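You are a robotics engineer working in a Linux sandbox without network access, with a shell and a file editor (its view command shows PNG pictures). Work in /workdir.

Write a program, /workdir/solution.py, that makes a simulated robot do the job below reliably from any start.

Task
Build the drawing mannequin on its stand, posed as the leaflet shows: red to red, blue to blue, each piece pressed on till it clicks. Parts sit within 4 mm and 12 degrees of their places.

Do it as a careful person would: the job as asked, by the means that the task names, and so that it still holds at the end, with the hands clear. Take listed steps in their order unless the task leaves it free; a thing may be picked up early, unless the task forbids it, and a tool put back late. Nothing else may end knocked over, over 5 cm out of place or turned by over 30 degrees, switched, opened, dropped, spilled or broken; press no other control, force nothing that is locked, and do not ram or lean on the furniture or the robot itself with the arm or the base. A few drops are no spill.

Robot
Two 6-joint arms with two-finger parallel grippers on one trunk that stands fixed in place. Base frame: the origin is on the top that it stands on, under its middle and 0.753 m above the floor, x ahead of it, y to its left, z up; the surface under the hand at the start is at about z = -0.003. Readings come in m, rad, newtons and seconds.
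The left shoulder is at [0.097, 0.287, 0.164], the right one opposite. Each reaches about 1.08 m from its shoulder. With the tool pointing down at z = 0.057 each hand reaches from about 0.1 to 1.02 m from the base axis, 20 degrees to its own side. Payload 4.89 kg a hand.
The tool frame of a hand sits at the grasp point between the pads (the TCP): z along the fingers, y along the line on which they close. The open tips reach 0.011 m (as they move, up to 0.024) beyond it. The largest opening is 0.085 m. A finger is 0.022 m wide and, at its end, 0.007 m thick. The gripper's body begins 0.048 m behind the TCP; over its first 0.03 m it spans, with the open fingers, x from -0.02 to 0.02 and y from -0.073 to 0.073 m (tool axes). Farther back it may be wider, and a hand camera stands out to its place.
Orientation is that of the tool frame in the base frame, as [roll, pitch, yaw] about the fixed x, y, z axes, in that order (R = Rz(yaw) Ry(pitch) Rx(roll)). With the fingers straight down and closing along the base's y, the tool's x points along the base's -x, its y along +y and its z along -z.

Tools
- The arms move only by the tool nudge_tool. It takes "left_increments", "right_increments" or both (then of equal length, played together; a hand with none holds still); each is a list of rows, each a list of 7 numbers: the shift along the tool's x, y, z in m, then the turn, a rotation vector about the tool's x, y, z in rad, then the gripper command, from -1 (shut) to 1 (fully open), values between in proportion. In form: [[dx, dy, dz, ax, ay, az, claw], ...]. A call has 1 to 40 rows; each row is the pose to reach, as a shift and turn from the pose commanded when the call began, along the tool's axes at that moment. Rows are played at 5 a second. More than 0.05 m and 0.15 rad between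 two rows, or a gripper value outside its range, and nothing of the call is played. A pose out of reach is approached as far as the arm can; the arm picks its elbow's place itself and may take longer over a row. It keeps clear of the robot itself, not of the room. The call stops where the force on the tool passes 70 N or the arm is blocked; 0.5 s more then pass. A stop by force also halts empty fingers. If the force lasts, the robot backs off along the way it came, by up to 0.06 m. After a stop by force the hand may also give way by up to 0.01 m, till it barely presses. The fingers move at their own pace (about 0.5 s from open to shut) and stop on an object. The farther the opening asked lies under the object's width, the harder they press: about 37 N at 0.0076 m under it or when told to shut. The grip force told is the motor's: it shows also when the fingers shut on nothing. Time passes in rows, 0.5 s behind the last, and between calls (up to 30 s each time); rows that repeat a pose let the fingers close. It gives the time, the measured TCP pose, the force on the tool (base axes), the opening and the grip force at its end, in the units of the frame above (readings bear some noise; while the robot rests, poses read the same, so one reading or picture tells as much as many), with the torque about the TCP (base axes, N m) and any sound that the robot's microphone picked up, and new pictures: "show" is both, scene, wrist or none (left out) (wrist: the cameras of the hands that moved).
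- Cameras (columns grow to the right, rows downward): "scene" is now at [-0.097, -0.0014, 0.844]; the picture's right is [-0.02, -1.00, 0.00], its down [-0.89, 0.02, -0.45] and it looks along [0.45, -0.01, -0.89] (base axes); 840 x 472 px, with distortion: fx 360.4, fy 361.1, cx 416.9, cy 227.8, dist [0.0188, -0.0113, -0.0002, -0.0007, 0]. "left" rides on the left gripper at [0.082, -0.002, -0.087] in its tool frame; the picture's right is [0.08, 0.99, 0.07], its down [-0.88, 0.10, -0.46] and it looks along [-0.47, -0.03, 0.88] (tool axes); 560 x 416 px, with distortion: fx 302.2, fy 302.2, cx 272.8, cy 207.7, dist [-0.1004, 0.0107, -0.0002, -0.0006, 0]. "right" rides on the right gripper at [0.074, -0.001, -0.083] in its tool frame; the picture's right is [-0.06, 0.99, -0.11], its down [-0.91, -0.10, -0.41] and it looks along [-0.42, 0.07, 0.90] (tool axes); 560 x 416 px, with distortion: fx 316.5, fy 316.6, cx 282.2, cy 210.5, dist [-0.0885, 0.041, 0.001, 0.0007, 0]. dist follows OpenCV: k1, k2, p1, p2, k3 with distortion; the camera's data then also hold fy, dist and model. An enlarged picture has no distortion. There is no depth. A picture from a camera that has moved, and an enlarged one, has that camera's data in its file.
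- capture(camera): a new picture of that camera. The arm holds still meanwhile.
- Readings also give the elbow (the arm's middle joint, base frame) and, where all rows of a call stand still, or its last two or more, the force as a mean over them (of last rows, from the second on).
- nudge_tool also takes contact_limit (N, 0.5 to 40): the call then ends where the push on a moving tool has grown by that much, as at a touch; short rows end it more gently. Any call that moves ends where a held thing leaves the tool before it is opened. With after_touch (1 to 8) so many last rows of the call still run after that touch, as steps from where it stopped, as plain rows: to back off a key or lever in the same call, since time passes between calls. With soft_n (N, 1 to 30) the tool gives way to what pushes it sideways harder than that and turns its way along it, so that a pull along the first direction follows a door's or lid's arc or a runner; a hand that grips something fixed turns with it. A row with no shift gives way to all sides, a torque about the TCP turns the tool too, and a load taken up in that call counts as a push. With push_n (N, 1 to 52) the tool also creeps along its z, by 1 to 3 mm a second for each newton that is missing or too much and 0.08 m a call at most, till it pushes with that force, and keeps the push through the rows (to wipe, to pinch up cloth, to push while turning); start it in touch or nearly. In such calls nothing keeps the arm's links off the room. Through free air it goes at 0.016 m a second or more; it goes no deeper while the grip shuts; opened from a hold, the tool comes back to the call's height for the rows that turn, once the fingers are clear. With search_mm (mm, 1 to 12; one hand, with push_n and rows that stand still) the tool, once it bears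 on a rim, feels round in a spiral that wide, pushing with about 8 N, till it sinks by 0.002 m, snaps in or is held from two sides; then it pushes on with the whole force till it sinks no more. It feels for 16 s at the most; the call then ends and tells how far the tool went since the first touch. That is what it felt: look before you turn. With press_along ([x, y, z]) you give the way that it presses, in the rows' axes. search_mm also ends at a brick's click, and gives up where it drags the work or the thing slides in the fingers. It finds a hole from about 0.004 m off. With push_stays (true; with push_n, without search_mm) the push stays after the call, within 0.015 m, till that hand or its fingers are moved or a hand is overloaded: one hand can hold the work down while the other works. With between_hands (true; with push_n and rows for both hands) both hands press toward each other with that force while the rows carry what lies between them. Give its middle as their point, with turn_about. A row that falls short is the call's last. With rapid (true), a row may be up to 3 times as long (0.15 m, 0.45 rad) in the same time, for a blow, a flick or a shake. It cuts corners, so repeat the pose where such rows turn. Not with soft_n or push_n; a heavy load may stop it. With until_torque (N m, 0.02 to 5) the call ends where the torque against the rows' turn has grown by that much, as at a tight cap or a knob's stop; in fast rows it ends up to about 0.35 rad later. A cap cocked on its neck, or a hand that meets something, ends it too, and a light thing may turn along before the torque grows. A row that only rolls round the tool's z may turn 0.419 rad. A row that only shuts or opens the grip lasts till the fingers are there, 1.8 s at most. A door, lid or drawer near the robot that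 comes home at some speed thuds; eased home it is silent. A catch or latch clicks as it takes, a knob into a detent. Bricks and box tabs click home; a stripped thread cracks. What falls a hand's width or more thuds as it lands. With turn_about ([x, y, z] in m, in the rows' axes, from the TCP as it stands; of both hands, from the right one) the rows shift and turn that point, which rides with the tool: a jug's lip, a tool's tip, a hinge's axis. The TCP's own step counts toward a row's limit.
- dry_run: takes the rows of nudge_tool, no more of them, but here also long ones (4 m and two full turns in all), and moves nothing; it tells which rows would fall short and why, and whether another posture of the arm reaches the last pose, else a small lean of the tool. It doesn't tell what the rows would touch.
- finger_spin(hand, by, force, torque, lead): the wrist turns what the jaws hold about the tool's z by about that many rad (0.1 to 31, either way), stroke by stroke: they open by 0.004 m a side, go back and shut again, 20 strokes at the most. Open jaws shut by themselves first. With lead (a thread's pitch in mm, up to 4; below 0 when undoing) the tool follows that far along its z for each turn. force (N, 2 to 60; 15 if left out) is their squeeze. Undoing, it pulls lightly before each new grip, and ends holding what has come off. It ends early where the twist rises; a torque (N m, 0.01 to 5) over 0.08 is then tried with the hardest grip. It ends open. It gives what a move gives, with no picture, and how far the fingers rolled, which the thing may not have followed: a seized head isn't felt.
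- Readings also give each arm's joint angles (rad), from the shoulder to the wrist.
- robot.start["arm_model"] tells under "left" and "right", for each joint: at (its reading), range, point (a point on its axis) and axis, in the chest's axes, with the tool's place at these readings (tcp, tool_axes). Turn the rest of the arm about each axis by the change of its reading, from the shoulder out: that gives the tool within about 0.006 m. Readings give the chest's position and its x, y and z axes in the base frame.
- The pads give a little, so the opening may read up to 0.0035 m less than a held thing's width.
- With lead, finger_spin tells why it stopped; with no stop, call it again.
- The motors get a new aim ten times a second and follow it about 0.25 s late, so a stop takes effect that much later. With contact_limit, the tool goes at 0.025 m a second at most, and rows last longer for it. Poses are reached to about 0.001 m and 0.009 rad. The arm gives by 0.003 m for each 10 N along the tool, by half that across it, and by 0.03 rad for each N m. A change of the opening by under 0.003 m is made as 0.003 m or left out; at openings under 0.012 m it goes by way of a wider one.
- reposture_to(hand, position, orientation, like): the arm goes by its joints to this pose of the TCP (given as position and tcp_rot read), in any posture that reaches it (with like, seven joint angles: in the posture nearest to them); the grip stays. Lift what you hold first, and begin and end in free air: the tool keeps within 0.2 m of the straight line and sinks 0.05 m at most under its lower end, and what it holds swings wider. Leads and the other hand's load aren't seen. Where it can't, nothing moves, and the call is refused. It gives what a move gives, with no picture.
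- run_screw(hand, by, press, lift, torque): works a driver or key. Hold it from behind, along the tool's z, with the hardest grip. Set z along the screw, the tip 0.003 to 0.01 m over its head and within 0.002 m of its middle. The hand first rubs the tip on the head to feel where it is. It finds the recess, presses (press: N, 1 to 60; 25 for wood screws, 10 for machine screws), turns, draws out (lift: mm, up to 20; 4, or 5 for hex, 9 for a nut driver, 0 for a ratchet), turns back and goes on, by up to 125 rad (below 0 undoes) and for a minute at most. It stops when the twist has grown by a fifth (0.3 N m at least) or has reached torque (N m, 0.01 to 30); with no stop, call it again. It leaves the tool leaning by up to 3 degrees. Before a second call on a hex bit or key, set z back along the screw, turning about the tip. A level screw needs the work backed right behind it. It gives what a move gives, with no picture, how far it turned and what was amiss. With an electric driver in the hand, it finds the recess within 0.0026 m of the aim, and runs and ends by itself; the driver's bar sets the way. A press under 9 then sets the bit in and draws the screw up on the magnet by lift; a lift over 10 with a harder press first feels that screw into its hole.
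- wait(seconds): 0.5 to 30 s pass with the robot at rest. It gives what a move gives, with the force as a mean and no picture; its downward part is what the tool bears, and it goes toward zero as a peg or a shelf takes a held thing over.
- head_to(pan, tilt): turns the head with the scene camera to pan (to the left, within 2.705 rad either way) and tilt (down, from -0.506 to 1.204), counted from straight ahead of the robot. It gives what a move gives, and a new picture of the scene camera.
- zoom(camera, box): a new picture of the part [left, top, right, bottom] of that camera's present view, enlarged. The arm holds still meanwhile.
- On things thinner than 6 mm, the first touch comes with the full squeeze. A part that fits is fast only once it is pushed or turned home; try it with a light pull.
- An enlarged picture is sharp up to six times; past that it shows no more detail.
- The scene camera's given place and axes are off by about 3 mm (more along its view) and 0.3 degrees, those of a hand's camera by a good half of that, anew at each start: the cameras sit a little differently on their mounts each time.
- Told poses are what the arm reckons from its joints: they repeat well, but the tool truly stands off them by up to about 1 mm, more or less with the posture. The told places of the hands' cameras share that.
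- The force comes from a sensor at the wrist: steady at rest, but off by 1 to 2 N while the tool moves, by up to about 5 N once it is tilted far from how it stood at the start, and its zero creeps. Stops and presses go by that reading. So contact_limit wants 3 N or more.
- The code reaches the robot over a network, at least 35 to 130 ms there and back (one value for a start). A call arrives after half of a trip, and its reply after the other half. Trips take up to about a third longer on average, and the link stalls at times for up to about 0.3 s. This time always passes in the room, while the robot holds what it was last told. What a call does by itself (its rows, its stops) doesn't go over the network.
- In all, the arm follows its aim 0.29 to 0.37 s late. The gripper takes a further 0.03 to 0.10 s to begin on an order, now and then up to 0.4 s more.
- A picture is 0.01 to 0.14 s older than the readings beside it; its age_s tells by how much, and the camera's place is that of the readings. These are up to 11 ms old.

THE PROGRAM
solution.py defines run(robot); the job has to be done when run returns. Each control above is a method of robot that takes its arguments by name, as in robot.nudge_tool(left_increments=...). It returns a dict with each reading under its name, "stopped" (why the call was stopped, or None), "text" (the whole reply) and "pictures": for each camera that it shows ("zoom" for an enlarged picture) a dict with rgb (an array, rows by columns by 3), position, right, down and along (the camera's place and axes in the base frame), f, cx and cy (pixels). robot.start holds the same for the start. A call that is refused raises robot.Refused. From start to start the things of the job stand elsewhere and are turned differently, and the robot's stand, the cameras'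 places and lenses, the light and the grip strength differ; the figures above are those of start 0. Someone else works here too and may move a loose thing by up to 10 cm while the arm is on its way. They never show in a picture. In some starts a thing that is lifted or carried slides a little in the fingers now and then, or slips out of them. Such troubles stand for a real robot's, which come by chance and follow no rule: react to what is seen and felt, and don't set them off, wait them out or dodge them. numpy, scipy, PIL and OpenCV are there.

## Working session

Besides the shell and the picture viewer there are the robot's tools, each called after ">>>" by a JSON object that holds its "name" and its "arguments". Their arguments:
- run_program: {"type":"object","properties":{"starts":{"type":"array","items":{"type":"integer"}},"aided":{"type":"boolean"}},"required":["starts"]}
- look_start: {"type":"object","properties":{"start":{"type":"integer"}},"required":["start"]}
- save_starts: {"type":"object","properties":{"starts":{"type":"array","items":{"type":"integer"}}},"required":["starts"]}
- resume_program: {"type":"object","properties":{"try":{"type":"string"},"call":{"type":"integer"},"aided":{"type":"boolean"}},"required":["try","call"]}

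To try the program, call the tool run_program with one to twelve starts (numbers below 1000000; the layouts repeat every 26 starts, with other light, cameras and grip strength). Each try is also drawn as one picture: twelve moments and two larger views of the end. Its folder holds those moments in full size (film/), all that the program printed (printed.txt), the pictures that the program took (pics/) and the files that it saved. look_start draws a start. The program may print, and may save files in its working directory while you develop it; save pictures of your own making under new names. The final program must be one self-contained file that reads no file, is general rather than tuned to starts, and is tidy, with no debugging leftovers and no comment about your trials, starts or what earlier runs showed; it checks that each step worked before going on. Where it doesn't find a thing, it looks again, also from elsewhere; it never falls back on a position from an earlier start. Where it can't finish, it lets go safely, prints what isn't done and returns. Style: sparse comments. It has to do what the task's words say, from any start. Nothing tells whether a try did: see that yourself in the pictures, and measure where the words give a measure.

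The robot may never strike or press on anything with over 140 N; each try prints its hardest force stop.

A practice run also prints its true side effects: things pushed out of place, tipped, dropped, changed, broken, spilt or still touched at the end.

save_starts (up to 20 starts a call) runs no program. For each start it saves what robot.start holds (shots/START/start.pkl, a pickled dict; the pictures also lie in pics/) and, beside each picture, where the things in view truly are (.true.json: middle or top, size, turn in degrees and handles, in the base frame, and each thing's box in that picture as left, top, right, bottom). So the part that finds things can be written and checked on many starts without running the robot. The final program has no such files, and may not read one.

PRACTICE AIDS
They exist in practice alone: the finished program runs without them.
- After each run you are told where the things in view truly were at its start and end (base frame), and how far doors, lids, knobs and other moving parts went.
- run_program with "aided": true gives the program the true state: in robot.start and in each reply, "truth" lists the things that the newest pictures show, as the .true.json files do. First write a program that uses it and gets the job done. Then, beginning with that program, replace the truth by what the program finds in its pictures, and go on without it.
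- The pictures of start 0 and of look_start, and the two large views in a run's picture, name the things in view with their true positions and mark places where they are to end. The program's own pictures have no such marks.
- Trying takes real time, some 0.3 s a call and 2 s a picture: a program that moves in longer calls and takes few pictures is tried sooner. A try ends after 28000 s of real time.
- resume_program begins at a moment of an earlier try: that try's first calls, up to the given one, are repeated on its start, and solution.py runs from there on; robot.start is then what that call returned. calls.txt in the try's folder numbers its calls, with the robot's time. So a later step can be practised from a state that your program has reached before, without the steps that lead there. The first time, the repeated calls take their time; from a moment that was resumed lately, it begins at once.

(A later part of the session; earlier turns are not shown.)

```bash
cd /workdir && cat src/30_body.py src/35_room.py; cat dev/patch.py
```

```text
# ---------------------------------------------------------------- the robot's body

SHOULDER = np.array([0.06, -0.42, 0.164])
UPPER_ARM, LOWER_ARM, WRIST_SIDE, WRIST_AHEAD, HAND_LENGTH = 0.425, 0.392, 0.134, 0.1, 0.242
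MIRROR = {'right': np.array([1.0, 1, 1]), 'left': np.array([1.0, -1, 1])}
JOINT_LOW = np.array([-1.6, -1.5, 0.25, -1.0, 0.35, -2.88])
JOINT_HIGH = np.array([2.2, 1.8, 2.72, 4.6, 2.79, 2.88])
FULL_OPENING = 0.085
PAD_HALF_WIDTH = 0.011


def nearer_hand(point):
    return HANDS[int(point[1] < 0)]


def skeleton(q):
    """Joint places and axes of a right arm for rows of joint angles."""
    q = np.atleast_2d(q).T[..., None]
    out = np.cos(q[0]) * X + np.sin(q[0]) * Y
    side = np.cos(q[0]) * Y - np.sin(q[0]) * X
    elbow = SHOULDER + UPPER_ARM * (np.sin(q[1]) * out + np.cos(q[1]) * Z)
    wrist = elbow + LOWER_ARM * (np.sin(q[1] + q[2]) * out + np.cos(q[1] + q[2]) * Z)
    pitch = q[1] + q[2] - q[3]
    ahead = np.cos(pitch) * out - np.sin(pitch) * Z
    up = np.sin(pitch) * out + np.cos(pitch) * Z
    across = np.sin(q[4]) * side + np.cos(q[4]) * up
    z = np.cos(q[4]) * side - np.sin(q[4]) * up
    x = np.sin(q[5]) * across - np.cos(q[5]) * ahead
    y = np.cos(q[5]) * across + np.sin(q[5]) * ahead
    tcp = wrist + WRIST_SIDE * side + WRIST_AHEAD * ahead + HAND_LENGTH * z
    return side, elbow, wrist, ahead, tcp, np.stack([x, y, z], -1)


def tool_poses(hand, q):
    tcp, axes = skeleton(q)[4:]
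    poses = np.tile(np.eye(4), (len(tcp), 1, 1))
    poses[:, :3, :3] = axes * np.outer(MIRROR[hand], MIRROR[hand])
    poses[:, :3, 3] = tcp * MIRROR[hand]
    return poses


def joint_angles(hand, poses):
    """Joint angles for tool poses, and by how much they stay inside the joints' ranges."""
    poses = np.reshape(poses, (-1, 4, 4))
    axes = poses[:, :3, :3] * np.outer(MIRROR[hand], MIRROR[hand])
    x, y, z = axes.transpose(2, 0, 1)
    centre = poses[:, :3, 3] * MIRROR[hand] - HAND_LENGTH * z - SHOULDER
    sine = WRIST_SIDE / norm(centre[:, :2])
    q0 = np.arctan2(centre[:, 1], centre[:, 0]) - np.arcsin(np.minimum(sine, 1))
    out = np.c_[np.cos(q0), np.sin(q0), 0 * q0]
    side = np.cross(Z, out)
    q4 = np.arccos(np.clip((z * side).sum(1), -1, 1))
    pitch = np.arctan2(-(z * out).sum(1), -z[:, 2])
    ahead = np.cos(pitch)[:, None] * out - np.sin(pitch)[:, None] * Z
    q5 = np.arctan2((y * ahead).sum(1), -(x * ahead).sum(1))
    wrist = centre - WRIST_AHEAD * ahead
    reach, rise = (wrist * out).sum(1), wrist[:, 2]
    cosine = (reach ** 2 + rise ** 2 - UPPER_ARM ** 2 - LOWER_ARM ** 2) / (2 * UPPER_ARM * LOWER_ARM)
    q2 = np.arccos(np.clip(cosine, -1, 1))
    q1 = np.arctan2(reach, rise) - np.arctan2(LOWER_ARM * np.sin(q2), UPPER_ARM + LOWER_ARM * np.cos(q2))
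    q = np.c_[q0, q1, q2, q1 + q2 - pitch, q4, q5]
    room = np.minimum(q - JOINT_LOW, JOINT_HIGH - q).min(1)
    return q, np.minimum(room, 0.8 - sine)


def tip_reach(opening):
    """How far the finger tips stand beyond the TCP."""
    return np.sqrt(0.0575 ** 2 - (opening / 2 - 0.0055) ** 2) - 0.033


def hand_boxes(opening):
    """The gripper as boxes (low and high corner) in the tool frame; the pads come first."""
    half, tip = opening / 2 / MM, tip_reach(opening) / MM
    knuckle = min(half + 60, 76)
    finger = [((-11, half, tip - 38), (11, half + 7.5, tip)),
              ((-8, half + 7, tip - 38), (8, half + 13.5, tip - 6)),
              ((-14, half + 1, tip - 54), (14, half + 20, tip - 37)),
              ((-14, half + 1, tip - 62), (14, half + 37, tip - 44)),
              ((-20, half / 2, tip - 78), (20, min(half + 46, 76), tip - 60))]
    boxes = []
    for (x0, y0, z0), (x1, y1, z1) in finger:
        boxes += [((x0, y0, z0), (x1, y1, z1)), ((x0, -y1, z0), (x1, -y0, z1))]
    boxes += [((-20, -knuckle, -98), (20, knuckle, -48)), ((-38, -42, -150), (38, 42, -94)),
              ((-58, -17, -123), (-33, 17, -81)), ((35, -8, -128), (75, 8, -100)),
              ((58, -20, -124), (108, 20, -74))]
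    return np.array(boxes) * MM


@functools.lru_cache(None)
def hand_lumps(opening):
    return [Lump(corners(*box)) for box in hand_boxes(opening)[:-2]]


def hand_balls(opening):
    half, tip = opening / 2 / MM, tip_reach(opening) / MM
    balls = [(0, 0, z, 46) for z in (-272, -232, -192, -152, -115)]
    balls += [(0, 0, -72, 34), (-45, 0, -102, 28), (83, 0, -100, 28), (52, 0, -116, 16)]
    for sign in (-1, 1):
        balls += [(0, sign * (half + 4), tip - 9, 14), (0, sign * (half + 6), tip - 28, 16),
                  (0, sign * (half + 17), tip - 53, 24), (0, sign * min(half + 38, 56), -70, 29)]
    return np.array(balls) * MM


def arm_balls(hand, q, in_tool):
    """Centres and radii of balls that cover the arm's links and those given in the tool frame."""
    side, elbow, wrist, ahead, tcp, axes = skeleton(q)
    shoulder = SHOULDER + 0 * side
    links = [(shoulder + 0.06 * side, shoulder + 0.163 * side, 4, 0.069),
             (shoulder + 0.138 * side, elbow + 0.138 * side, 10, 0.056),
             (elbow + 0.16 * side, elbow + 0.01 * side, 4, 0.07),
             (elbow + 0.007 * side, wrist + 0.007 * side, 10, 0.048),
             (wrist - 0.015 * side, wrist + 0.1 * side, 4, 0.048),
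             (wrist + WRIST_SIDE * side - 0.03 * ahead, wrist + WRIST_SIDE * side + 0.06 * ahead, 3, 0.047)]
    centres = [np.linspace(a, b, count, axis=1) for a, b, count, _ in links]
    centres.append(tcp[:, None] + in_tool[:, :3] @ axes.transpose(0, 2, 1))
    radii = [np.full(count, radius) for _, _, count, radius in links] + [in_tool[:, 3]]
    return np.concatenate(centres, 1) * MIRROR[hand], np.concatenate(radii)


UPPER_BALLS, LOWER_BALLS, WRIST_BALLS, HAND_BALLS = slice(0, 14), slice(18, 29), slice(28, None), slice(38, None)
FIXED_BALLS = np.array([(0.06, y, z, 0.078) for y in (-0.42, 0.42) for z in (0.02, 0.07, 0.12, 0.18)]
                       + [(0, 0, 0.005, 0.058), (0, 0, 0.045, 0.056), (0, 0, 0.09, 0.045), (-0.05, 0, 0.1, 0.045)]
                       + [(x, y, 0.088, 0.024) for x in (0.035, 0.06) for y in (-0.012, 0.012)]
                       + [(0, 0, z, 0.032) for z in np.arange(0.13, 0.5, 0.035)]
                       + [(-0.05, 0, z, 0.08) for z in (0.55, 0.65, 0.75, 0.85)])


def ball_gaps(centres, radii, others, other_radii):
    """The least gap for each row of balls to a set of balls, or to each row of other balls."""
    square = (centres ** 2).sum(-1)[..., None] + (others ** 2).sum(-1)[..., None, :]
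    square -= 2 * centres @ np.swapaxes(others, -1, -2)
    return (np.sqrt(np.maximum(square, 0)) - radii[:, None] - other_radii).min((1, 2))


def box_gap(points, boxes):
    if not len(points):
        return np.inf
    over = np.maximum(boxes[:, None, 0] - points, points - boxes[:, None, 1])
    return (norm(np.maximum(over, 0)) + np.minimum(over.max(-1), 0)).min()


def box_corners(boxes):
    return boxes[:, corners((0, 0, 0), (1, 1, 1)).astype(int), [0, 1, 2]].reshape(-1, 3)


def hand_gaps(boxes, poses, other_boxes):
    """The gaps between a gripper and others at the given poses in its frame."""
    own, theirs = np.broadcast_to(np.eye(3), (len(poses), 3, 3)), poses[:, :3, :3].transpose(0, 2, 1)
    ways = np.concatenate([own, theirs, unit(np.cross(own[:, :, None], theirs[:, None]) + 1e-6).reshape(-1, 9, 3)], 1)
    in_theirs = ways @ poses[:, :3, :3]
    centres = in_theirs @ other_boxes.mean(2).transpose(0, 2, 1) + ways @ poses[:, :3, 3:]
    halves = np.abs(in_theirs) @ np.ptp(other_boxes, axis=2).transpose(0, 2, 1) / 2
    gaps = np.abs((ways @ boxes.mean(1).T)[..., None] - centres[:, :, None]) - halves[:, :, None]
    return (gaps - (np.abs(ways) @ np.ptp(boxes, axis=1).T / 2)[..., None]).max(1).min((1, 2))


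def in_the_way(eye, points, centres, radii):
    """Whether any of the balls stands between the eye and each of the points."""
    ways = np.atleast_2d(points) - eye
    along = np.clip((unit(ways)[:, None] * (centres - eye)).sum(-1), 0, norm(ways)[:, None])
    return (norm(eye + along[..., None] * unit(ways)[:, None] - centres) < radii).any(1)


# ---------------------------------------------------------------- the work place

TABLE_HALF = np.array([0.695, 0.402])
STAND_RADIUS = 0.055


class Part:
    """A piece of the figure, with the (part, peg number) pairs that it goes onto."""

    def __init__(self, kind, colour=None, bases=(), spin=0.0):
        self.kind, self.colour, self.bases, self.spin = kind, colour, bases, spin
        self.name = f'{colour} {kind}' if colour else kind
        self.shape = self.pose = None
        self.built, self.perched, self.sure = not bases, False, 0.0
        self.grasped, self.laying_cost, self.misfits = [], 5.5, 0

    def pegs_below(self):
        return np.array([apply(base.pose, base.shape.pegs[peg]) for base, peg in self.bases])

    @property
    def centre(self):
        return apply(self.pose, self.shape.centre)


def figure():
    """The stand and the parts in the leaflet's order."""
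    sides = ('red', 'blue')
    parts = [Part('stand')]
    parts += [Part('foot', side, [(parts[0], k)]) for k, side in enumerate(sides)]
    for kind in ('shin', 'thigh'):
        parts += [Part(kind, below.colour, [(below, 0)]) for below in parts[-2:]]
    parts.append(Part('hip', None, [(thigh, 0) for thigh in parts[-2:]]))
    for kind in ('waist', 'chest', 'neck', 'head'):
        parts.append(Part(kind, None, [(parts[-1], 0)]))
    parts += [Part('arm', side, [(parts[-3], 1 + k)], np.pi * (1 - k)) for k, side in enumerate(sides)]
    return parts + [Part('forearm', below.colour, [(below, 0)]) for below in parts[-2:]]


class Room:
    """The parts and whatever else the arms have to keep clear of."""

    def __init__(self):
        self.parts = figure()
        self.stand = self.parts[0]
        self.table = 0.0
        self.walls = self.leaflet = self.board = self.board_half = None
        self.pins = np.zeros((0, 3))
        self.resize(0.98)

    def resize(self, scale):
        self.scale = scale
        for part in self.parts:
            part.shape = Shape(part.kind, part.colour, scale)

    def place(self, part):
        return spun(frame(part.pegs_below().mean(0)), azimuth_of(self.stand.pose[:3, 0]) + part.spin)

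    def twist(self, part):
        return 0.0 if part.shape.round else apart(upright(part.pose), self.place(part))[1]

    def fix(self, part):
        """Notes that a part has clicked home, which leaves only its turn about a single peg open."""
        place = self.place(part)
        axes = (place if part.shape.round or len(part.bases) > 1 else upright(part.pose))[:3, :3]
        part.pose, part.sure, part.built, part.perched = frame(place[:3, 3], axes), 1.0, True, False

    def ends(self):
        """The built parts that have nothing straight above their sockets."""
        covered = [base for part in self.parts if part.built or part.perched for base, _ in part.bases]
        return [part for part in self.parts if part.built and (part not in covered or part.kind == 'arm')]

    def whole(self):
        """The stand's shape with all that is built on it."""
        back = inverse(self.stand.pose)
        return self.stand.shape.joined([(part.shape, back @ part.pose) for part in self.parts[1:] if part.built])

    def move_figure(self, pose):
        change = upright(pose) @ inverse(upright(self.stand.pose))
        for part in self.parts:
            if part.built or part.perched:
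                part.pose = change @ part.pose

    def near(self, point, distance, but=()):
        return [part for part in self.parts if part.pose is not None and part not in but
                and norm(part.centre - point) < distance + part.shape.radius]

    def bodies(self, point, distance, but=()):
        return [(part.shape.lumps, part.pose) for part in self.near(point, distance, but)]

    def limbs(self):
        return [(part.shape.lumps, part.pose) for part in self.parts[1:] if part.built]

    def off_board(self, points):
        return (np.abs(apply(inverse(self.board), points)[..., :2]) - self.board_half).max(-1)

    def off_stand(self, points):
        return norm((points - self.stand.centre)[..., :2]) - STAND_RADIUS * self.scale

    def on_table(self, points):
        return (np.abs(points @ self.walls[:, :3].T + self.walls[:, 3] - TABLE_HALF) < TABLE_HALF - 0.01).all(-1)

    def heights(self, points, margin=0.0):
        """How high points are over the stand or the board, both grown by the margin, or over the table."""
        return points[..., 2] - np.select([self.off_stand(points) < margin, self.off_board(points) < margin],
                                          [self.stand.pose[2, 3], self.board[2, 3]], self.table)

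    def obstacles(self, point, but=()):
        """Points on what stands near a place."""
        rim = apply(self.board, np.c_[[(1, 1), (1, -1), (-1, -1), (-1, 1)] * self.board_half, np.full(4, -MM)])
        pins = (self.pins[:, None] + lathe([(2, 2.3), (5, 2.3)], sides=6).reshape(-1, 3) * MM).reshape(-1, 3)
        low = np.r_[pins, along_loop(rim, 4 * MM)[0]]
        skins = [apply(part.pose, part.shape.skin[::1 if norm(part.centre - point) < 0.07 else 4])
                 for part in self.near(point, 0.2, but)]
        return np.concatenate([low[norm(low - point) < 0.08], *skins])

    def side_gaps(self, centres, radii):
        gaps = np.minimum((centres @ self.walls[:, :3].T + self.walls[:, 3]).min(-1), self.leaflet.distance(centres))
        return np.minimum((gaps - radii).min(1), ball_gaps(centres, radii, FIXED_BALLS[:, :3], FIXED_BALLS[:, 3]))

    def part_gaps(self, centres, radii, parts):
        balls = np.concatenate([np.c_[apply(part.pose, part.shape.balls[:, :3]), part.shape.balls[:, 3]] for part in parts])
        return ball_gaps(centres, radii, balls[:, :3], balls[:, 3])

    def low_gaps(self, centres, radii, berths):
        return np.minimum((centres[..., 2] - radii).min(1) - self.table - 0.015,
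                          self.part_gaps(centres, radii + berths, [part for part in self.parts if part.pose is not None]))

    def figure_gaps(self, tools, boxes):
        """The gaps between the figure and boxes that ride on the tool at these poses."""
        points = np.concatenate([apply(part.pose, part.shape.skin[::5]) for part in self.parts if part.built])
        return np.array([box_gap(apply(inverse(tool), points), boxes) for tool in tools])




# ======== development patch
import time as _time, pickle as _pickle, traceback as _tb
np.set_printoptions(precision=3, suppress=True, linewidth=200)
_LOG = open('log.txt', 'w'); _S = dict(n=0, pic=0, depth=0, clock=0, job=None, ctx=[])
def _log(*a):
    _print('%4d %6.1f %s' % (_S['n'], _S['clock'], ' ' * _S['depth']) + ' '.join(str(x) for x in a), file=_LOG, flush=True)
_print = print
def print(*a):
    _log('PRINT', *a)
    if not a[0].startswith('Trying'): _print(a[0][:150])
def _v(a, k=1, d=1): return '[' + ' '.join('%.*f' % (d, x * k) for x in np.ravel(a)) + ']'
def _p(P): return _v(P[:3, 3], 1000) + ' z' + _v(P[:3, 2], 1, 3) + ' x' + _v(P[:3, 0], 1, 2)
class _Robot:
    def __init__(s, r): s.r = r; s.start = r.start; s.Refused = r.Refused
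    def __getattr__(s, n):
        def f(**k):
            out = getattr(s.r, n)(**k); _S['n'] += 1; _S['clock'] = out.get('clock', _S['clock'])
            if n not in ('zoom', 'capture'):
                extra = [l for l in out['text'].split('\n') if not l.startswith(('clock', 'left_', 'right_', 'chest', 'head pan')) and l.strip() and 'joints allow' not in l and 'stops so far' not in l and 'as much as was asked' not in l]
                if extra: _log('TEXT', extra)
            return out
        return f
def _draw(view, edges):
    im = view.rgb.copy()
    for e in edges:
        for p, s in zip(e.pixels, e.support()):
            cv2.circle(im, tuple(np.round(p * 16).astype(int).tolist()), 14, (0, 255, 0) if s else (255, 0, 255), -1, cv2.LINE_AA, 4)
    return im
def _save(name, ims):
    _S['pic'] += 1; f = '%03d_%s.jpg' % (_S['pic'], name.replace(' ', '_'))
    cv2.imwrite(f, np.concatenate([cv2.resize(i, (i.shape[1] * 416 // i.shape[0], 416)) for i in ims], 1)[..., ::-1], [1, 85]); return f
_fit = fit
def fit(guesses, views, *a, **k):
    out = _fit(guesses, views, *a, **k); c = _S['ctx'][-1] if _S['ctx'] else ''
    if c not in ('study', 'calibrate', 'find_axis'):
        f = _save(c + '_' + guesses[0].shape.kind, [_draw(v, [g.edges[j] for g in guesses]) for j, v in enumerate(views)]) if _PICS else ''
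        _log('fit', f, 'shifts', _v(out, 1000))
        for g in guesses: _log('    ', g.shape.kind, 'sup', ' '.join('%d/%d' % (e.support().sum(), len(e.points)) for e in g.edges), 'gone', _v(g.gone()[:3], 1000), _v(g.gone()[3:], 57.3), _p(g.pose))
    return out
def _wrap(cls, name, after=None, quiet=False):
    fn = getattr(cls, name, None)
    if fn is None: return
    def w(self, *a, **k):
        if not quiet: _log(name, *[x.name if isinstance(x, Part) else x for x in a if isinstance(x, (Part, str))], 'cpu %.0f' % _time.process_time())
        _S['depth'] += 1; _S['ctx'].append(name)
        try:
            out = fn(self, *a, **k)
            if after: after(self, out, *a, **k)
            return out
        except Trouble as t:
            if not getattr(t, 'told', 0): _log('TROUBLE' if type(t) is Trouble else 'noway', name, t); t.told = 1
            raise
        finally: _S['depth'] -= 1; _S['ctx'].pop()
    setattr(cls, name, w)
def _played(rig, out, hand, poses, opening=None, **k):
    if 'follow' in _S['ctx'] and not out: return
    P = rig.pose(hand)
    _log(hand[0].upper(), 'at', _v(P[:3, 3], 1000), 'off', _v(P[:3, 3] - poses[-1][:3, 3], 1000), _v(turn_of(P[:3, :3] @ poses[-1][:3, :3].T), 57.3), 'F', _v(rig.force(hand)), 'T', _v(rig.state[hand + '_torque'], 1, 2), 'open %.1f' % (rig.opening(hand) * 1000), k or '', 'STOP' if out else '')
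_wrap(Rig, 'play', _played, True); _wrap(Rig, 'follow', lambda r, o, h, w: _log('went', h, len(w), _p(r.pose(h))), True); _wrap(Rig, 'travel', None, True)
def _studied(sc, out, view, *a, **k):
    f = _save('study', [_draw(view, [Edges(p.shape, p.pose, view, view.smooth(), 0.5 * MM, ()) for p in out[0]]), (view.tint_map[..., [1, 0, 2]] * 255 * (0.4 + 0.6 * sc.open_table(view)[..., None])).astype(np.uint8)]) if _PICS else ''
    _log('saw', f, ['%s %.2f' % (p.name, p.sure) for p in out[0]], 'pins', len(out[1]))
_wrap(Scout, 'study', _studied, True)
_wrap(Scout, 'calibrate', lambda s, o: _log('scale %.4f' % s.room.scale, _p(s.room.stand.pose), {h: (_v(s.rig.correction[h][:3, 3], 1000), _v(turn_of(s.rig.correction[h][:3, :3]), 57.3, 2), '%.4f' % s.rig.stretch[h], '%.0f %.3f' % s.rig.cast[h]) for h in HANDS}))
_wrap(Scout, 'search', lambda s, o, *a, **k: _log('missing', [p.name for p in s.room.parts if not p.built and p.sure < 0.8]))
for _n in ('find_stand', 'set_up', 'sweep', 'measure', 'refine', 'watch', 'follow_figure', 'faults', 'find_figure', 'inspect'): _wrap(Scout, _n)
for _n in ('pick', 'check_hold', 'hand_over', 'sight', 'seat', 'press', 'bring', 'put_down', 'recover', 'push', 'fasten', 'squeeze', 'take', 'feel_for_peg', 'rake'): _wrap(Job, _n)
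_wrap(Planner, 'seating_as_held', lambda s, o, part, hand, hold: _log('direct %.2f' % o[0], 'grasp', _p(inverse(hold) @ frame(tip_reach(s.rig.opening(hand)) * Z))), True)
_wrap(Scout, 'find_axis', lambda s, o, p, v: _log(_p(p.pose)))
_plans = Planner.plans
def _plans2(self, part, pose, *a, **k):
    for pl in _plans(self, part, pose, *a, **k):
        _log('plan %.2f' % pl[0], pl[1], 'tool z', _v(pl.tool[:3, 2], 1, 2), 'grasp', _p(inverse(pl.pose) @ pl.tool @ frame(tip_reach(pl.width) * Z)), 'w %.1f %.1f' % (pl.width * 1000, pl.opening * 1000)); yield pl
Planner.plans = _plans2
_adjust = adjust
def adjust(*a):
    out = _adjust(*a); _log('strain %.1f' % out[0]); return out
_fs = Scout.find_stand
def _fs2(self):
    out = _fs(self); cv2.imwrite('leaflet.jpg', self.rig.zoom('scene', self.room.leaflet.centre, 0.17).rgb[..., ::-1]); return out
Scout.find_stand = _fs2
_init = Job.__init__
def _init2(self, r): _S['job'] = self; _init(self, r)
Job.__init__ = _init2
_fit_on = Job.fit_on
def _state(job):
    rig, room = job.rig, job.room
    return dict(rig={k: v for k, v in rig.__dict__.items() if k not in ('robot', 'room', 'state', 'lenses')}, lenses={k: v.__dict__ for k, v in rig.lenses.items()},
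                room={k: v for k, v in room.__dict__.items() if k not in ('parts', 'stand', 'leaflet')}, leaflet=room.leaflet.points,
                parts=[{k: v for k, v in p.__dict__.items() if k not in ('shape', 'bases')} for p in room.parts], n=_S['n'])
def _fit_on2(self, part):
    _pickle.dump(_state(self), open('state_%d.pkl' % _S['n'], 'wb')); _log('=====', part.name); return _fit_on(self, part)
Job.fit_on = _fit_on2
def _restore(robot, f):
    D = _pickle.load(open(f, 'rb')); robot.start.setdefault('pictures', {}); job = Job(robot); rig, room = job.rig, job.room
    rig.__dict__.update(D['rig']); room.__dict__.update(D['room']); room.resize(room.scale); room.leaflet = Lump(D['leaflet'])
    for k, v in D['lenses'].items(): rig.lenses[k].__dict__.update(v)
    for p, d in zip(room.parts, D['parts']): p.__dict__.update(d)
    rig.state = robot.wait(seconds=0.5); _S['n'] += D['n']; job.scout.set_up = lambda: None
    return job
_run = run
def run(robot):
    try: _run(_Robot(robot))
    except Exception: _log(_tb.format_exc()); _print(_tb.format_exc()[-90:])
    _print('built', sum(p.built for p in _S['job'].room.parts[1:]), 'cpu %.0f' % _time.process_time())
```

```bash
cd /workdir && cat src/50_plans.py; ls dev
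```

```text
# ---------------------------------------------------------------- choosing grasps

LEAN_COST, HANDOVER_COST = 0.8, 1.0
RELEASE, RAKE = 5 * MM, 0.04
Plan = collections.namedtuple('Plan', 'cost hand number pose tool width opening')


def pinch(points):
    """How the pads would meet points given in a tool frame that lies at the finger tips:
    the middle of the contact, the width and the grip's flaw."""
    inside = np.minimum(PAD_HALF_WIDTH - np.abs(points[:, 0]), -points[:, 2])
    points, inside = points[inside > -1.5 * MM], inside[inside > -1.5 * MM]
    if not (inside > 3 * MM).any():
        return np.zeros(3), 0.0, np.inf
    spots, spreads, slopes, beds = [], [], [], []
    for side in (1, -1):
        height = side * points[:, 1]
        top = height[inside > 0].max()
        patch = points[(inside > 0) & (height > top - 0.3 * MM)]
        spots.append(patch.mean(0) * [1, 0, 1] + side * top * Y)
        spreads.append(norm(patch.std(0)) / MM)
        slopes.append((height.max() - height[inside > 3 * MM].max()) / MM)
        beds.append(inside[height > top - 1 * MM].mean())
    middle, (dx, width, dz) = np.mean(spots, 0), spots[0] - spots[1]
    if max(slopes) > 0.9 or np.hypot(dx, dz) / MM > 1 + max(spreads) or middle[2] < -0.022 or width > 0.08:
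        return middle, width, np.inf
    depth = min(PAD_HALF_WIDTH - abs(middle[0]), -middle[2])
    shallow = 0.3 * ramp(depth, 6 * MM, 0) + 0.8 * ramp(min(beds), 4 * MM, MM) + 2 * ramp(-middle[2], 5.5 * MM, MM) ** 2
    return middle, width, 2 * max(slopes) ** 2 + 2 / (1 + min(spreads)) + shallow + ramp(width, 0.035, 0.055)


def grip_sites(shape):
    """Closing directions, each with the points (mm) that the pads may aim at and how far beside them."""
    beside = (-7, -4, 4, 7)
    if shape.round:
        return [(Y, lattice([0], [0], np.arange(4, shape.points[:, 2].max() / MM, 3))), (Z, [(0, 0, 7)], *beside)]
    if shape.kind == 'foot':
        return [(Z, lattice([0], (-28, -24, -21.5, -20), [5.6])), (X, lattice([0], (-4, 0, 4, 8), [3])),
                (Y, lattice([0], [0], (0, 3, 6, 9, 12)))]
    if shape.kind == 'arm':
        return [(Y, lattice((0, 3, 6), [0], (7, 10, 13))), (X, [(0, 0, 7.4)], *beside)] + [
            (turn(k * X) @ Z, lattice((18, 21, 24, 27), [0], [7.4])) for k in circle(12) / 2]
    if shape.kind == 'hip':
        return [(Y, lattice((-4, 0, 4), [0], (9, 14))), (Z, lattice((-3, 3), [0], [15])), (X, [(0, 0, 9)])]
    return [(Y, lattice((-4, 0, 4), [0], (24, 29))), (Z, lattice((-35, -32, -3, 3, 32, 35), [0], [25]))]


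class Grasps:
    """The sound ways to grip a shape, as tool poses in its frame. A family differs in depth alone."""

    def __init__(self, shape):
        self.skin = np.concatenate([lump.skin(1.1 * MM) for lump in shape.lumps])
        rows, family = [], 0
        for closing, aims, *beside in grip_sites(shape):
            first = -Z if abs(closing[2]) < 1e-6 else X
            for point, aside, swing in itertools.product(aims, [0, *beside], circle(24)[:13 if shape.round else 24]):
                way = turn(swing * closing) @ first
                axes = np.c_[np.cross(closing, way), closing, way]
                aim = (point + aside * axes[:, 0]) * MM
                local = (self.skin - aim) @ axes
                family += 2
                for depth in np.array([-3, -2, -1, 0, 1.5, 3, 4.5, 6, 8]) * MM:
                    middle, width, flaw = pinch(local - depth * Z)
                    if np.isfinite(flaw):
                        tips = frame(aim + depth * way, axes)
                        tool = tips @ frame(middle[1] * Y - tip_reach(width) * Z)
                        rows += [(spun(tool, k * np.pi), width, flaw, apply(tips, middle), family + k) for k in (0, 1)]
        self.tools, self.widths, self.flaws, self.contacts, self.families = map(np.array, zip(*rows))
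        self.boxes = np.array([hand_boxes(width) for width in self.widths])
        self.corners = np.array([apply(tool, box_corners(boxes)) for tool, boxes in zip(self.tools, self.boxes)])
        self.press_costs = self.flaws + press_cost(self.tools, self.contacts, self.corners)

    def best_of_families(self, costs):
        order = np.argsort(costs, kind='stable')
        order = order[np.isfinite(costs[order])]
        return order[np.sort(np.unique(self.families[order], return_index=True)[1])]


def press_cost(tools, contacts, hand_corners):
    """How ill grasps suit pressing the part down onto its peg."""
    lean = np.arccos(np.clip(-tools[..., 2, 2], -1, 1))
    lever = np.abs(np.cross(contacts, tools[..., :3, 1])[..., 2])
    lowest = hand_corners[..., :32, 2].min(-1)
    fits = (lowest > 0.7 * MM) & (lever < 0.012) & (lean < 1.7) & (np.abs(tools[..., 2, 1]) < 0.25)
    cost = LEAN_COST * ramp(lean, 0.1, 0.9) + 0.1 * lean + lever / 0.008 + contacts[..., 2] / 0.08
    return np.where(fits, cost + ramp(lowest, 2.5 * MM, 0.7 * MM), np.inf)


def ways_out(tools, count, far=0.08):
    """Poses along the straight ways back and up from tool poses."""
    steps = np.linspace(0, far, count)
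    return np.array([backed(tools, step) for step in steps] + [frame(step * Z) @ tools for step in steps[1:]])


class Planner:
    """Chooses how a part is picked up, passed to the other hand and brought to its place."""

    def __init__(self, rig, room):
        self.rig, self.room = rig, room
        self.known = {}

    def grasps(self, part):
        if part.kind not in self.known:
            self.known[part.kind] = Grasps(part.shape)
        return self.known[part.kind]

    def arm_costs(self, hand, tools, opening):
        """How ill the arm reaches working poses, with their ways out."""
        q, room = joint_angles(hand, ways_out(tools, 2, 0.055))
        q, room = q.reshape(3, -1, 6), room.reshape(3, -1).min(0)
        costs, fine = np.full(len(tools), np.inf), room > 0.03
        if fine.any():
            gaps = self.rig.clearance(hand, q[:, fine].reshape(-1, 6), False, opening).reshape(3, -1).min(0)
            costs[fine] = np.where(gaps > 0.003, ramp(gaps, 0.025, 0.003) + 0.5 * ramp(room[fine], 0.35, 0), np.inf)
        return costs

    def brush_costs(self, tools, opening):
        """Roughly, how ill the gripper clears the figure on its ways out from working poses."""
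        built, balls = [part for part in self.room.parts[1:] if part.built], hand_balls(opening)
        if not built:
            return 0
        balls = balls[balls[:, 2] < -0.02]
        gaps = np.min([self.room.part_gaps(poses[:, None, :3, 3] + balls[:, :3] @ poses[:, :3, :3].transpose(0, 2, 1),
                                           balls[:, 3], built) for poses in ways_out(tools, 6)], 0)
        return 1.5 * ramp(gaps, 0.035, 0) + 4 * ramp(gaps, 0, -0.01)

    def clears_figure(self, tool, opening):
        return self.room.figure_gaps(ways_out(tool, 9), hand_boxes(opening)[4:]).min() > 4 * MM

    def seating(self, part, hand, tool, width):
        """The cost of the best way to set a part on its place with this grasp, and the part's pose there."""
        place = self.room.place(part)
        poses = np.array([spun(place, by) for by in (circle(24) if part.shape.round else [0])])
        tools = poses @ tool
        costs = self.arm_costs(hand, tools, width + 0.01)
        costs += 0.3 * (1 - tools[:, 1, 2] * MIRROR[hand][1]) + 0.1 * (1 + tools[:, 0, 0])
        points, boxes = self.room.obstacles(place[:3, 3], [part]), hand_boxes(min(width + RELEASE, FULL_OPENING))
        best = np.inf, None
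        for k in np.argsort(costs):
            if costs[k] >= best[0]:
                break
            local = apply(inverse(tools[k]), points)
            above = points[:, 2] > place[2, 3] + 1 * MM
            above &= norm((points[:, None] - part.pegs_below())[..., :2]).min(1) > 4 * MM
            gap = min(box_gap(local[above], boxes), box_gap(local[above] + 0.02 * Z, boxes),
                      box_gap(local[~above], boxes[4:]) - 2 * MM,
                      apply(tools[k], box_corners(boxes))[:, 2].min() - self.room.board[2, 3] - 8 * MM)
            cost = costs[k] + 1.5 * ramp(gap, 6 * MM, 0.7 * MM) ** 2
            if gap > 0.7 * MM and cost < best[0]:
                best = cost, poses[k]
        return best

    def seating_as_held(self, part, hand, hold):
        tool, width = inverse(hold), self.rig.opening(hand)
        tips = tool @ frame(tip_reach(width) * Z)
        middle, _, flaw = pinch(apply(inverse(tips), self.grasps(part).skin))
        press = min(flaw, 4) + press_cost(tool, apply(tips, middle), apply(tool, box_corners(hand_boxes(width))))
        cost, pose = self.seating(part, hand, tool, width) if np.isfinite(press) else (np.inf, None)
        may_twist = not part.shape.round and np.abs(tool[:2, 1]).min() > 0.08
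        return press + cost + 6 * may_twist, pose

    def cheapest(self, part, hand, tools, width):
        options = [(*self.seating(part, hand, tool, width), tool) for tool in tools]
        cost, pose, tool = min(options, key=lambda option: option[0])
        return cost, None if pose is None else pose @ tool

    def pressing(self, part, hand):
        """The cost of pressing a part that sits on its peg with the shut finger tips, and the tool's pose."""
        top = part.shape.points[norm(part.shape.points[:, :2]) < 3.5 * MM, 2].max()
        down = frame((top + tip_reach(0)) * Z, turn(np.pi * X))
        return self.cheapest(part, hand, [spun(down, by) for by in circle(1 if part.shape.round else 8)], 0.0)

    def squeezing(self, part, hand):
        """The cost of squeezing a part and the joint under it together between the pads, and the tool's pose."""
        top, bottom = part.shape.points[:, 2].max(), -part.bases[0][0].shape.pegs[0, 2]
        middle = frame((top + bottom) / 2 * Z, np.c_[Y, Z, X])
        tools = [backed(spun(middle, by), tip_reach(top - bottom) - 8 * MM) for by in circle(2)]
        return self.cheapest(part, hand, tools, FULL_OPENING - 0.01)

    def takers(self, part, hand):
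        """Grasps with which a hand could take a part over and seat it: tools, numbers and costs."""
        grasps, rows = self.grasps(part), []
        for k in grasps.best_of_families(grasps.press_costs)[:48]:
            cost = grasps.press_costs[k] + self.seating(part, hand, grasps.tools[k], grasps.widths[k])[0]
            rows += [(spun(np.eye(4), by) @ grasps.tools[k], k, cost)
                     for by in (circle(4) if part.shape.round else [0]) if np.isfinite(cost)]
        return [np.array(column) for column in zip(*rows)]

    def handovers(self, part, tool, width, takers):
        """The costs of passing a part from this grasp to each of the takers."""
        tools, numbers, costs = takers
        opened = np.array([hand_boxes(min(w + 0.008, FULL_OPENING)) for w in self.grasps(part).widths[numbers]])
        gaps = np.minimum(*(hand_gaps(hand_boxes(min(w, FULL_OPENING)), inverse(tool) @ tools, opened)
                            for w in (width, width + RELEASE)))
        return np.where(gaps > 2 * MM, HANDOVER_COST + costs + 1.5 * ramp(gaps, 8 * MM, 2 * MM) ** 2, np.inf)

    def meetings(self, giver, relative, width):
        """Tool poses for the giving hand at which the other can reach the relative pose, the best first."""
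        rig, taker = self.rig, OTHER[giver]
        down, across = unit(Z + relative[:3, 2]), unit(Z - relative[:3, 2])
        level = np.c_[-Z, Y, X] @ np.c_[down, across, np.cross(down, across)].T
        turns = [turn((yaw + np.pi * (giver == 'left')) * Z) @ turn(roll * X) @ turn(pitch * Y) @ level
                 for yaw, roll, pitch in lattice((-0.8, -0.4, 0, 0.4, 0.8), (-0.5, 0, 0.5), (-1.2, -0.6, 0, 0.5))]
        spots = lattice((-0.1, 0, 0.1), (-0.2, -0.1, 0, 0.1, 0.2), (0.09, 0.16, 0.34)) + self.room.board[:3, 3]
        tools = np.array([frame(spot, axes) for spot in spots for axes in turns])
        rooms = [joint_angles(hand, poses)[1] for hand, poses in ((giver, tools), (taker, tools @ relative))]
        costs = 3 * tools[:, 2, 3] + sum(ramp(room, 0.5, 0) for room in rooms) + 0.3 * (tools[:, 2, :3] @ down)
        order = np.argsort(costs)
        order = order[np.minimum(*rooms)[order] > 0.1]
        for batch in np.array_split(order, max(len(order) // 60, 1)):
            poses, gaps = {giver: tools[batch], taker: tools[batch] @ relative}, []
            for far in (0, 0.07):
                q = {hand: joint_angles(hand, backed(poses[hand], far)) for hand in HANDS}
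                gaps += [np.where(q[hand][1] > 0.05, rig.clearance(hand, q[hand][0], False), -1) for hand in HANDS]
                (a, a_radii), (b, b_radii) = (rig.balls(hand, q[hand][0], width) for hand in HANDS)
                arm = slice(HAND_BALLS.start + 2)
                gaps += [ball_gaps(a[:, arm], a_radii[arm], b, b_radii), ball_gaps(b[:, arm], b_radii[arm], a, a_radii)]
            yield from tools[batch][np.min(gaps, 0) > 0.02]

    def picks(self, part, lying, hand):
        """Free grasps of a part that lies at this pose."""
        grasps, room, poses = self.grasps(part), self.room, [lying]
        if part.shape.round:
            level = spun(lying, np.arctan2(lying[2, 1], lying[2, 0]))
            poses = [spun(level, by) for by in circle(12 if abs(lying[2, 2]) > 0.9 else 2)]
        sunk = np.clip(room.heights(apply(lying, part.shape.skin)).min(), -1.5 * MM, 6 * MM)
        points = room.obstacles(apply(lying, part.shape.centre), [part])
        marks = grasps.tools[:, :3] @ [0, 0, -0.01, 1]
        flaws = grasps.flaws + 0.7 * ramp(norm(marks[:, None] - marks[part.grasped]), 0.02, 0).sum(1)
        for pose in poses:
            tools = pose @ grasps.tools
            fine = (tools[:, 2, 2] < -0.45) & (np.abs(tools[:, 2, 1]) < 0.45)
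            heights, over_rim = np.full((2, len(tools)), -1.0)
            for found, margin in ((heights, 1 * MM), (over_rim, 7 * MM)):
                found[fine] = room.heights(apply(pose, grasps.corners[fine]), margin).min(1) - sunk
            costs = flaws + ramp(heights, 2.2 * MM, 0.7 * MM) + (1.5 + len(part.grasped)) * (over_rim < 0)
            costs = np.where(heights > 0.7 * MM, costs + 0.5 * (1 + tools[:, 2, 2]) + 2 * np.abs(tools[:, 2, 1]), np.inf)
            numbers = np.union1d(grasps.best_of_families(costs), grasps.best_of_families(costs + grasps.press_costs))
            if not len(numbers):
                continue
            opening = np.median(grasps.widths[numbers]) + 0.005
            costs[numbers] += self.arm_costs(hand, tools[numbers], opening) + self.brush_costs(tools[numbers], opening)
            for k in numbers[np.isfinite(costs[numbers])]:
                local, width = apply(inverse(tools[k]), points), grasps.widths[k]
                local = local[(local[:, 2] < 0.03) & ((np.abs(local[:, 0]) < 0.026) | (local[:, 2] < -0.068))]
                shut = box_gap(local, grasps.boxes[k])
                for spare in (0.012, 0.008, 0.005):
                    opening = min(width + spare, FULL_OPENING)
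                    gap = min(shut, box_gap(local, hand_boxes(opening)))
                    if gap > min(2.5 * MM, shut - 0.1 * MM):
                        break
                if gap > 0.7 * MM:
                    tight = ramp(gap, 3 * MM, 0.7 * MM) + 0.6 * ramp(opening - width, 0.012, 0.004)
                    yield Plan(costs[k] + tight, hand, k, pose, tools[k], width, opening)

    def ranked(self, part, picks):
        """Yields picks with what follows them counted in, the best first."""
        grasps, queue, order = self.grasps(part), [], itertools.count()
        takers = functools.lru_cache(None)(lambda hand: self.takers(part, hand))
        seating = functools.lru_cache(None)(lambda hand, k: self.seating(part, hand, grasps.tools[k], grasps.widths[k]))
        for pick in picks:
            for way, least in (('seat', grasps.press_costs[pick.number]), ('known', part.laying_cost),
                               ('pass', HANDOVER_COST + grasps.press_costs.min())):
                heapq.heappush(queue, (pick.cost + least, next(order), way, pick))
        while queue and np.isfinite(queue[0][0]):
            total, _, way, pick = heapq.heappop(queue)
            if way == 'known':
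                yield pick._replace(cost=total)
            elif way == 'seat':
                heapq.heappush(queue, (total + seating(pick.hand, pick.number)[0], next(order), 'known', pick))
            elif takers(OTHER[pick.hand]):
                more = self.handovers(part, grasps.tools[pick.number], pick.width, takers(OTHER[pick.hand])).min()
                heapq.heappush(queue, (pick.cost + more, next(order), 'known', pick))

    def plans(self, part, pose):
        """Ways to take a part up, the best first."""
        rig = self.rig
        for plan in self.ranked(part, [pick for hand in HANDS for pick in self.picks(part, pose, hand)]):
            q = joint_angles(plan.hand, [plan.tool, backed(plan.tool, 0.06)])[0]
            if (rig.clearance(plan.hand, q, False, plan.opening).min() > 0 and self.clears_figure(plan.tool, plan.opening)
                    and len(rig.rests_clear_of(OTHER[plan.hand], *rig.balls(plan.hand, q, plan.opening), 0.015))):
                yield plan

    def least_cost(self, part, pose):
        return next((plan.cost for plan in self.plans(part, pose)), part.laying_cost + 20)

    def rakes(self, part):
        """Ways to shove a part with the shut finger tips to where it may be easier to grip, the best first:
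        the hand, the tool's pose at the outset and its shift."""
        room, boxes, tools, options = self.room, hand_boxes(0), [], []
        skin, loose = apply(part.pose, part.shape.skin), [other for other in room.parts if not other.built]
        points, fixed = (found[found[:, 2] > skin[:, 2].min() + 2 * MM]
                         for found in (room.obstacles(part.centre, but) for but in ([part], loose)))
        walls = KDTree(fixed[fixed[:, 2] > room.board[2, 3]])
        for azimuth, lean, by in lattice(circle(24), (0.1, 0.35, 0.55, 0.75), circle(4)):
            axes = turn(azimuth * Z) @ turn((np.pi - lean) * X) @ turn(by * Z)
            ends = box_corners(boxes) @ axes.T
            lowest = ends[ends[:, 2] < ends[:, 2].min() + 0.1 * MM].mean(0)
            tools.append(frame((*part.centre[:2], skin[:, 2].min() + 2.5 * MM) - lowest, axes))

        def hardship(shift):
            elbow_room = room.side_gaps((part.centre + shift)[None, None], np.zeros(1))[0]
            return self.least_cost(part, shifted(part.pose, shift)) + 5 * ramp(elbow_room, 0.1, 0)

        now = hardship(0)
        for way in map(heading, circle(12)):
            stroke = skin + RAKE * way * [[[0.5]], [[1]]]
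            climb = max(-room.heights(stroke).min() - 2 * MM, 0)
            jammed = walls.query(stroke)[0].min() < 2 * MM or climb > 0.4 * np.ptp(skin[:, 2])
            jammed |= room.leaflet.distance(stroke).min() < min(room.leaflet.distance(skin).min(), 5 * MM)
            then = np.inf if jammed else hardship(RAKE * way)
            if then > now + (0.1 if now > 20 else -1):
                continue
            along, across = (skin - part.centre) @ way, (skin - part.centre) @ np.cross(Z, way)
            for aside, hand in itertools.product((0, 0.85 * across.min(), 0.85 * across.max()), HANDS):
                lane = frame(aside * np.cross(Z, way) + (climb + 2 * MM) * (climb > 0) * Z) @ tools
                rear = along[np.abs(across - aside) < 0.01].min()
                costs = sum(self.arm_costs(hand, frame((rear + far) * way) @ lane, 0.0) for far in (-0.01, RAKE))
                costs += then + 6 * np.minimum(lane[:, :3, 2] @ way, 0) ** 2 + self.rig.random.random()
                costs += 3 * (aside != 0) + 4 * (climb > 0)
                options += [(cost, hand, tool, way) for cost, tool in zip(costs, lane) if np.isfinite(cost)]
        for _, hand, tool, way in sorted(options, key=lambda option: option[0]):
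            while box_gap(apply(inverse(tool), skin), boxes) < 2 * MM:
                tool = shifted(tool, -1.5 * MM * way)
            poses = [shifted(tool, far * way) for far in np.linspace(0, RAKE, 5)]
            if all(box_gap(apply(inverse(pose), fixed if k else points), boxes) > 2 * MM and self.clears_figure(pose, 0)
                   and room.heights(apply(pose, box_corners(boxes))).min() > 0 for k, pose in enumerate(poses)):
                yield hand, tool, RAKE * way

    def layings(self, part, hand, hold, spots, cramps):
        """Poses in which a held part can be laid on one of the spots, those first that suit what follows."""
        shape, tool, width = part.shape, inverse(hold), self.rig.opening(hand)
        ups = np.concatenate([resting_ups(part.kind) @ turn(by * Z) for by in circle(72 if shape.round else 1)])
        fingers = apply(tool, box_corners(hand_boxes(width + RELEASE)))
        lows = (shape.points @ ups.T).min(0)
        spare = (fingers @ ups.T).min(0) - lows
        k = (np.minimum(spare, 0) - 2 * MM * ups @ tool[:3, 2]).argmax()
        lying = frame(axes=turn_onto(ups[k], Z))
        lying[:3, 3] = -apply(lying, shape.centre) * [1, 1, 0] - (lows[k] + min(spare[k], 0)) * Z
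        poses = np.reshape([spun(frame(spot), by) @ lying for spot in spots for by in circle(8)], (-1, 4, 4))
        costs = np.repeat(cramps, 8) + 0.4 * self.rig.random.random(len(poses))
        costs += self.arm_costs(hand, poses @ tool, width) + self.brush_costs(poses @ tool, width)
        best = [k for k in np.argsort(costs)[:8] if np.isfinite(costs[k]) and self.clears_figure(poses[k] @ tool, width)]
        return poses[sorted(best, key=lambda k: costs[k] + self.least_cost(part, poses[k]))]


alljoints.py
base0.py
corr0.pkl
cov.sh
drop.py
e1.py
e2.py
e3.py
e4.py
e5.py
e6.py
e7.py
ed.py
ev.sh
ev2.sh
flip.py
gr.py
joints.py
layout1.pkl
layout10.pkl
layout11.pkl
layout12.pkl
layout13.pkl
layout16.pkl
layout2.pkl
layout22.pkl
layout23.pkl
layout4.pkl
layout8.pkl
lg.sh
lib.py
mk.sh
mkx.py
mont.py
near.py
odd.py
onlypick.py
partfit.py
patch.py
poses_chest.pkl
poses_shin.pkl
pr.py
probe.py
pushes.py
r2130.py
r2190.py
shapefit.py
sheet.py
short.py
sn.py
st.py
standfit.py
svy.py
t1.py
t2.py
t3.py
t4.py
t5.py
t6.py
tall.py
tch.py
tcov.py
tplan.py
tpress.py
trake.py
tri.py
tstd.py
tsweep.py
tview.py
tview2.py
tview3.py
twhy.py
twist.py
world0.py
x1.py
xcommon.py
```

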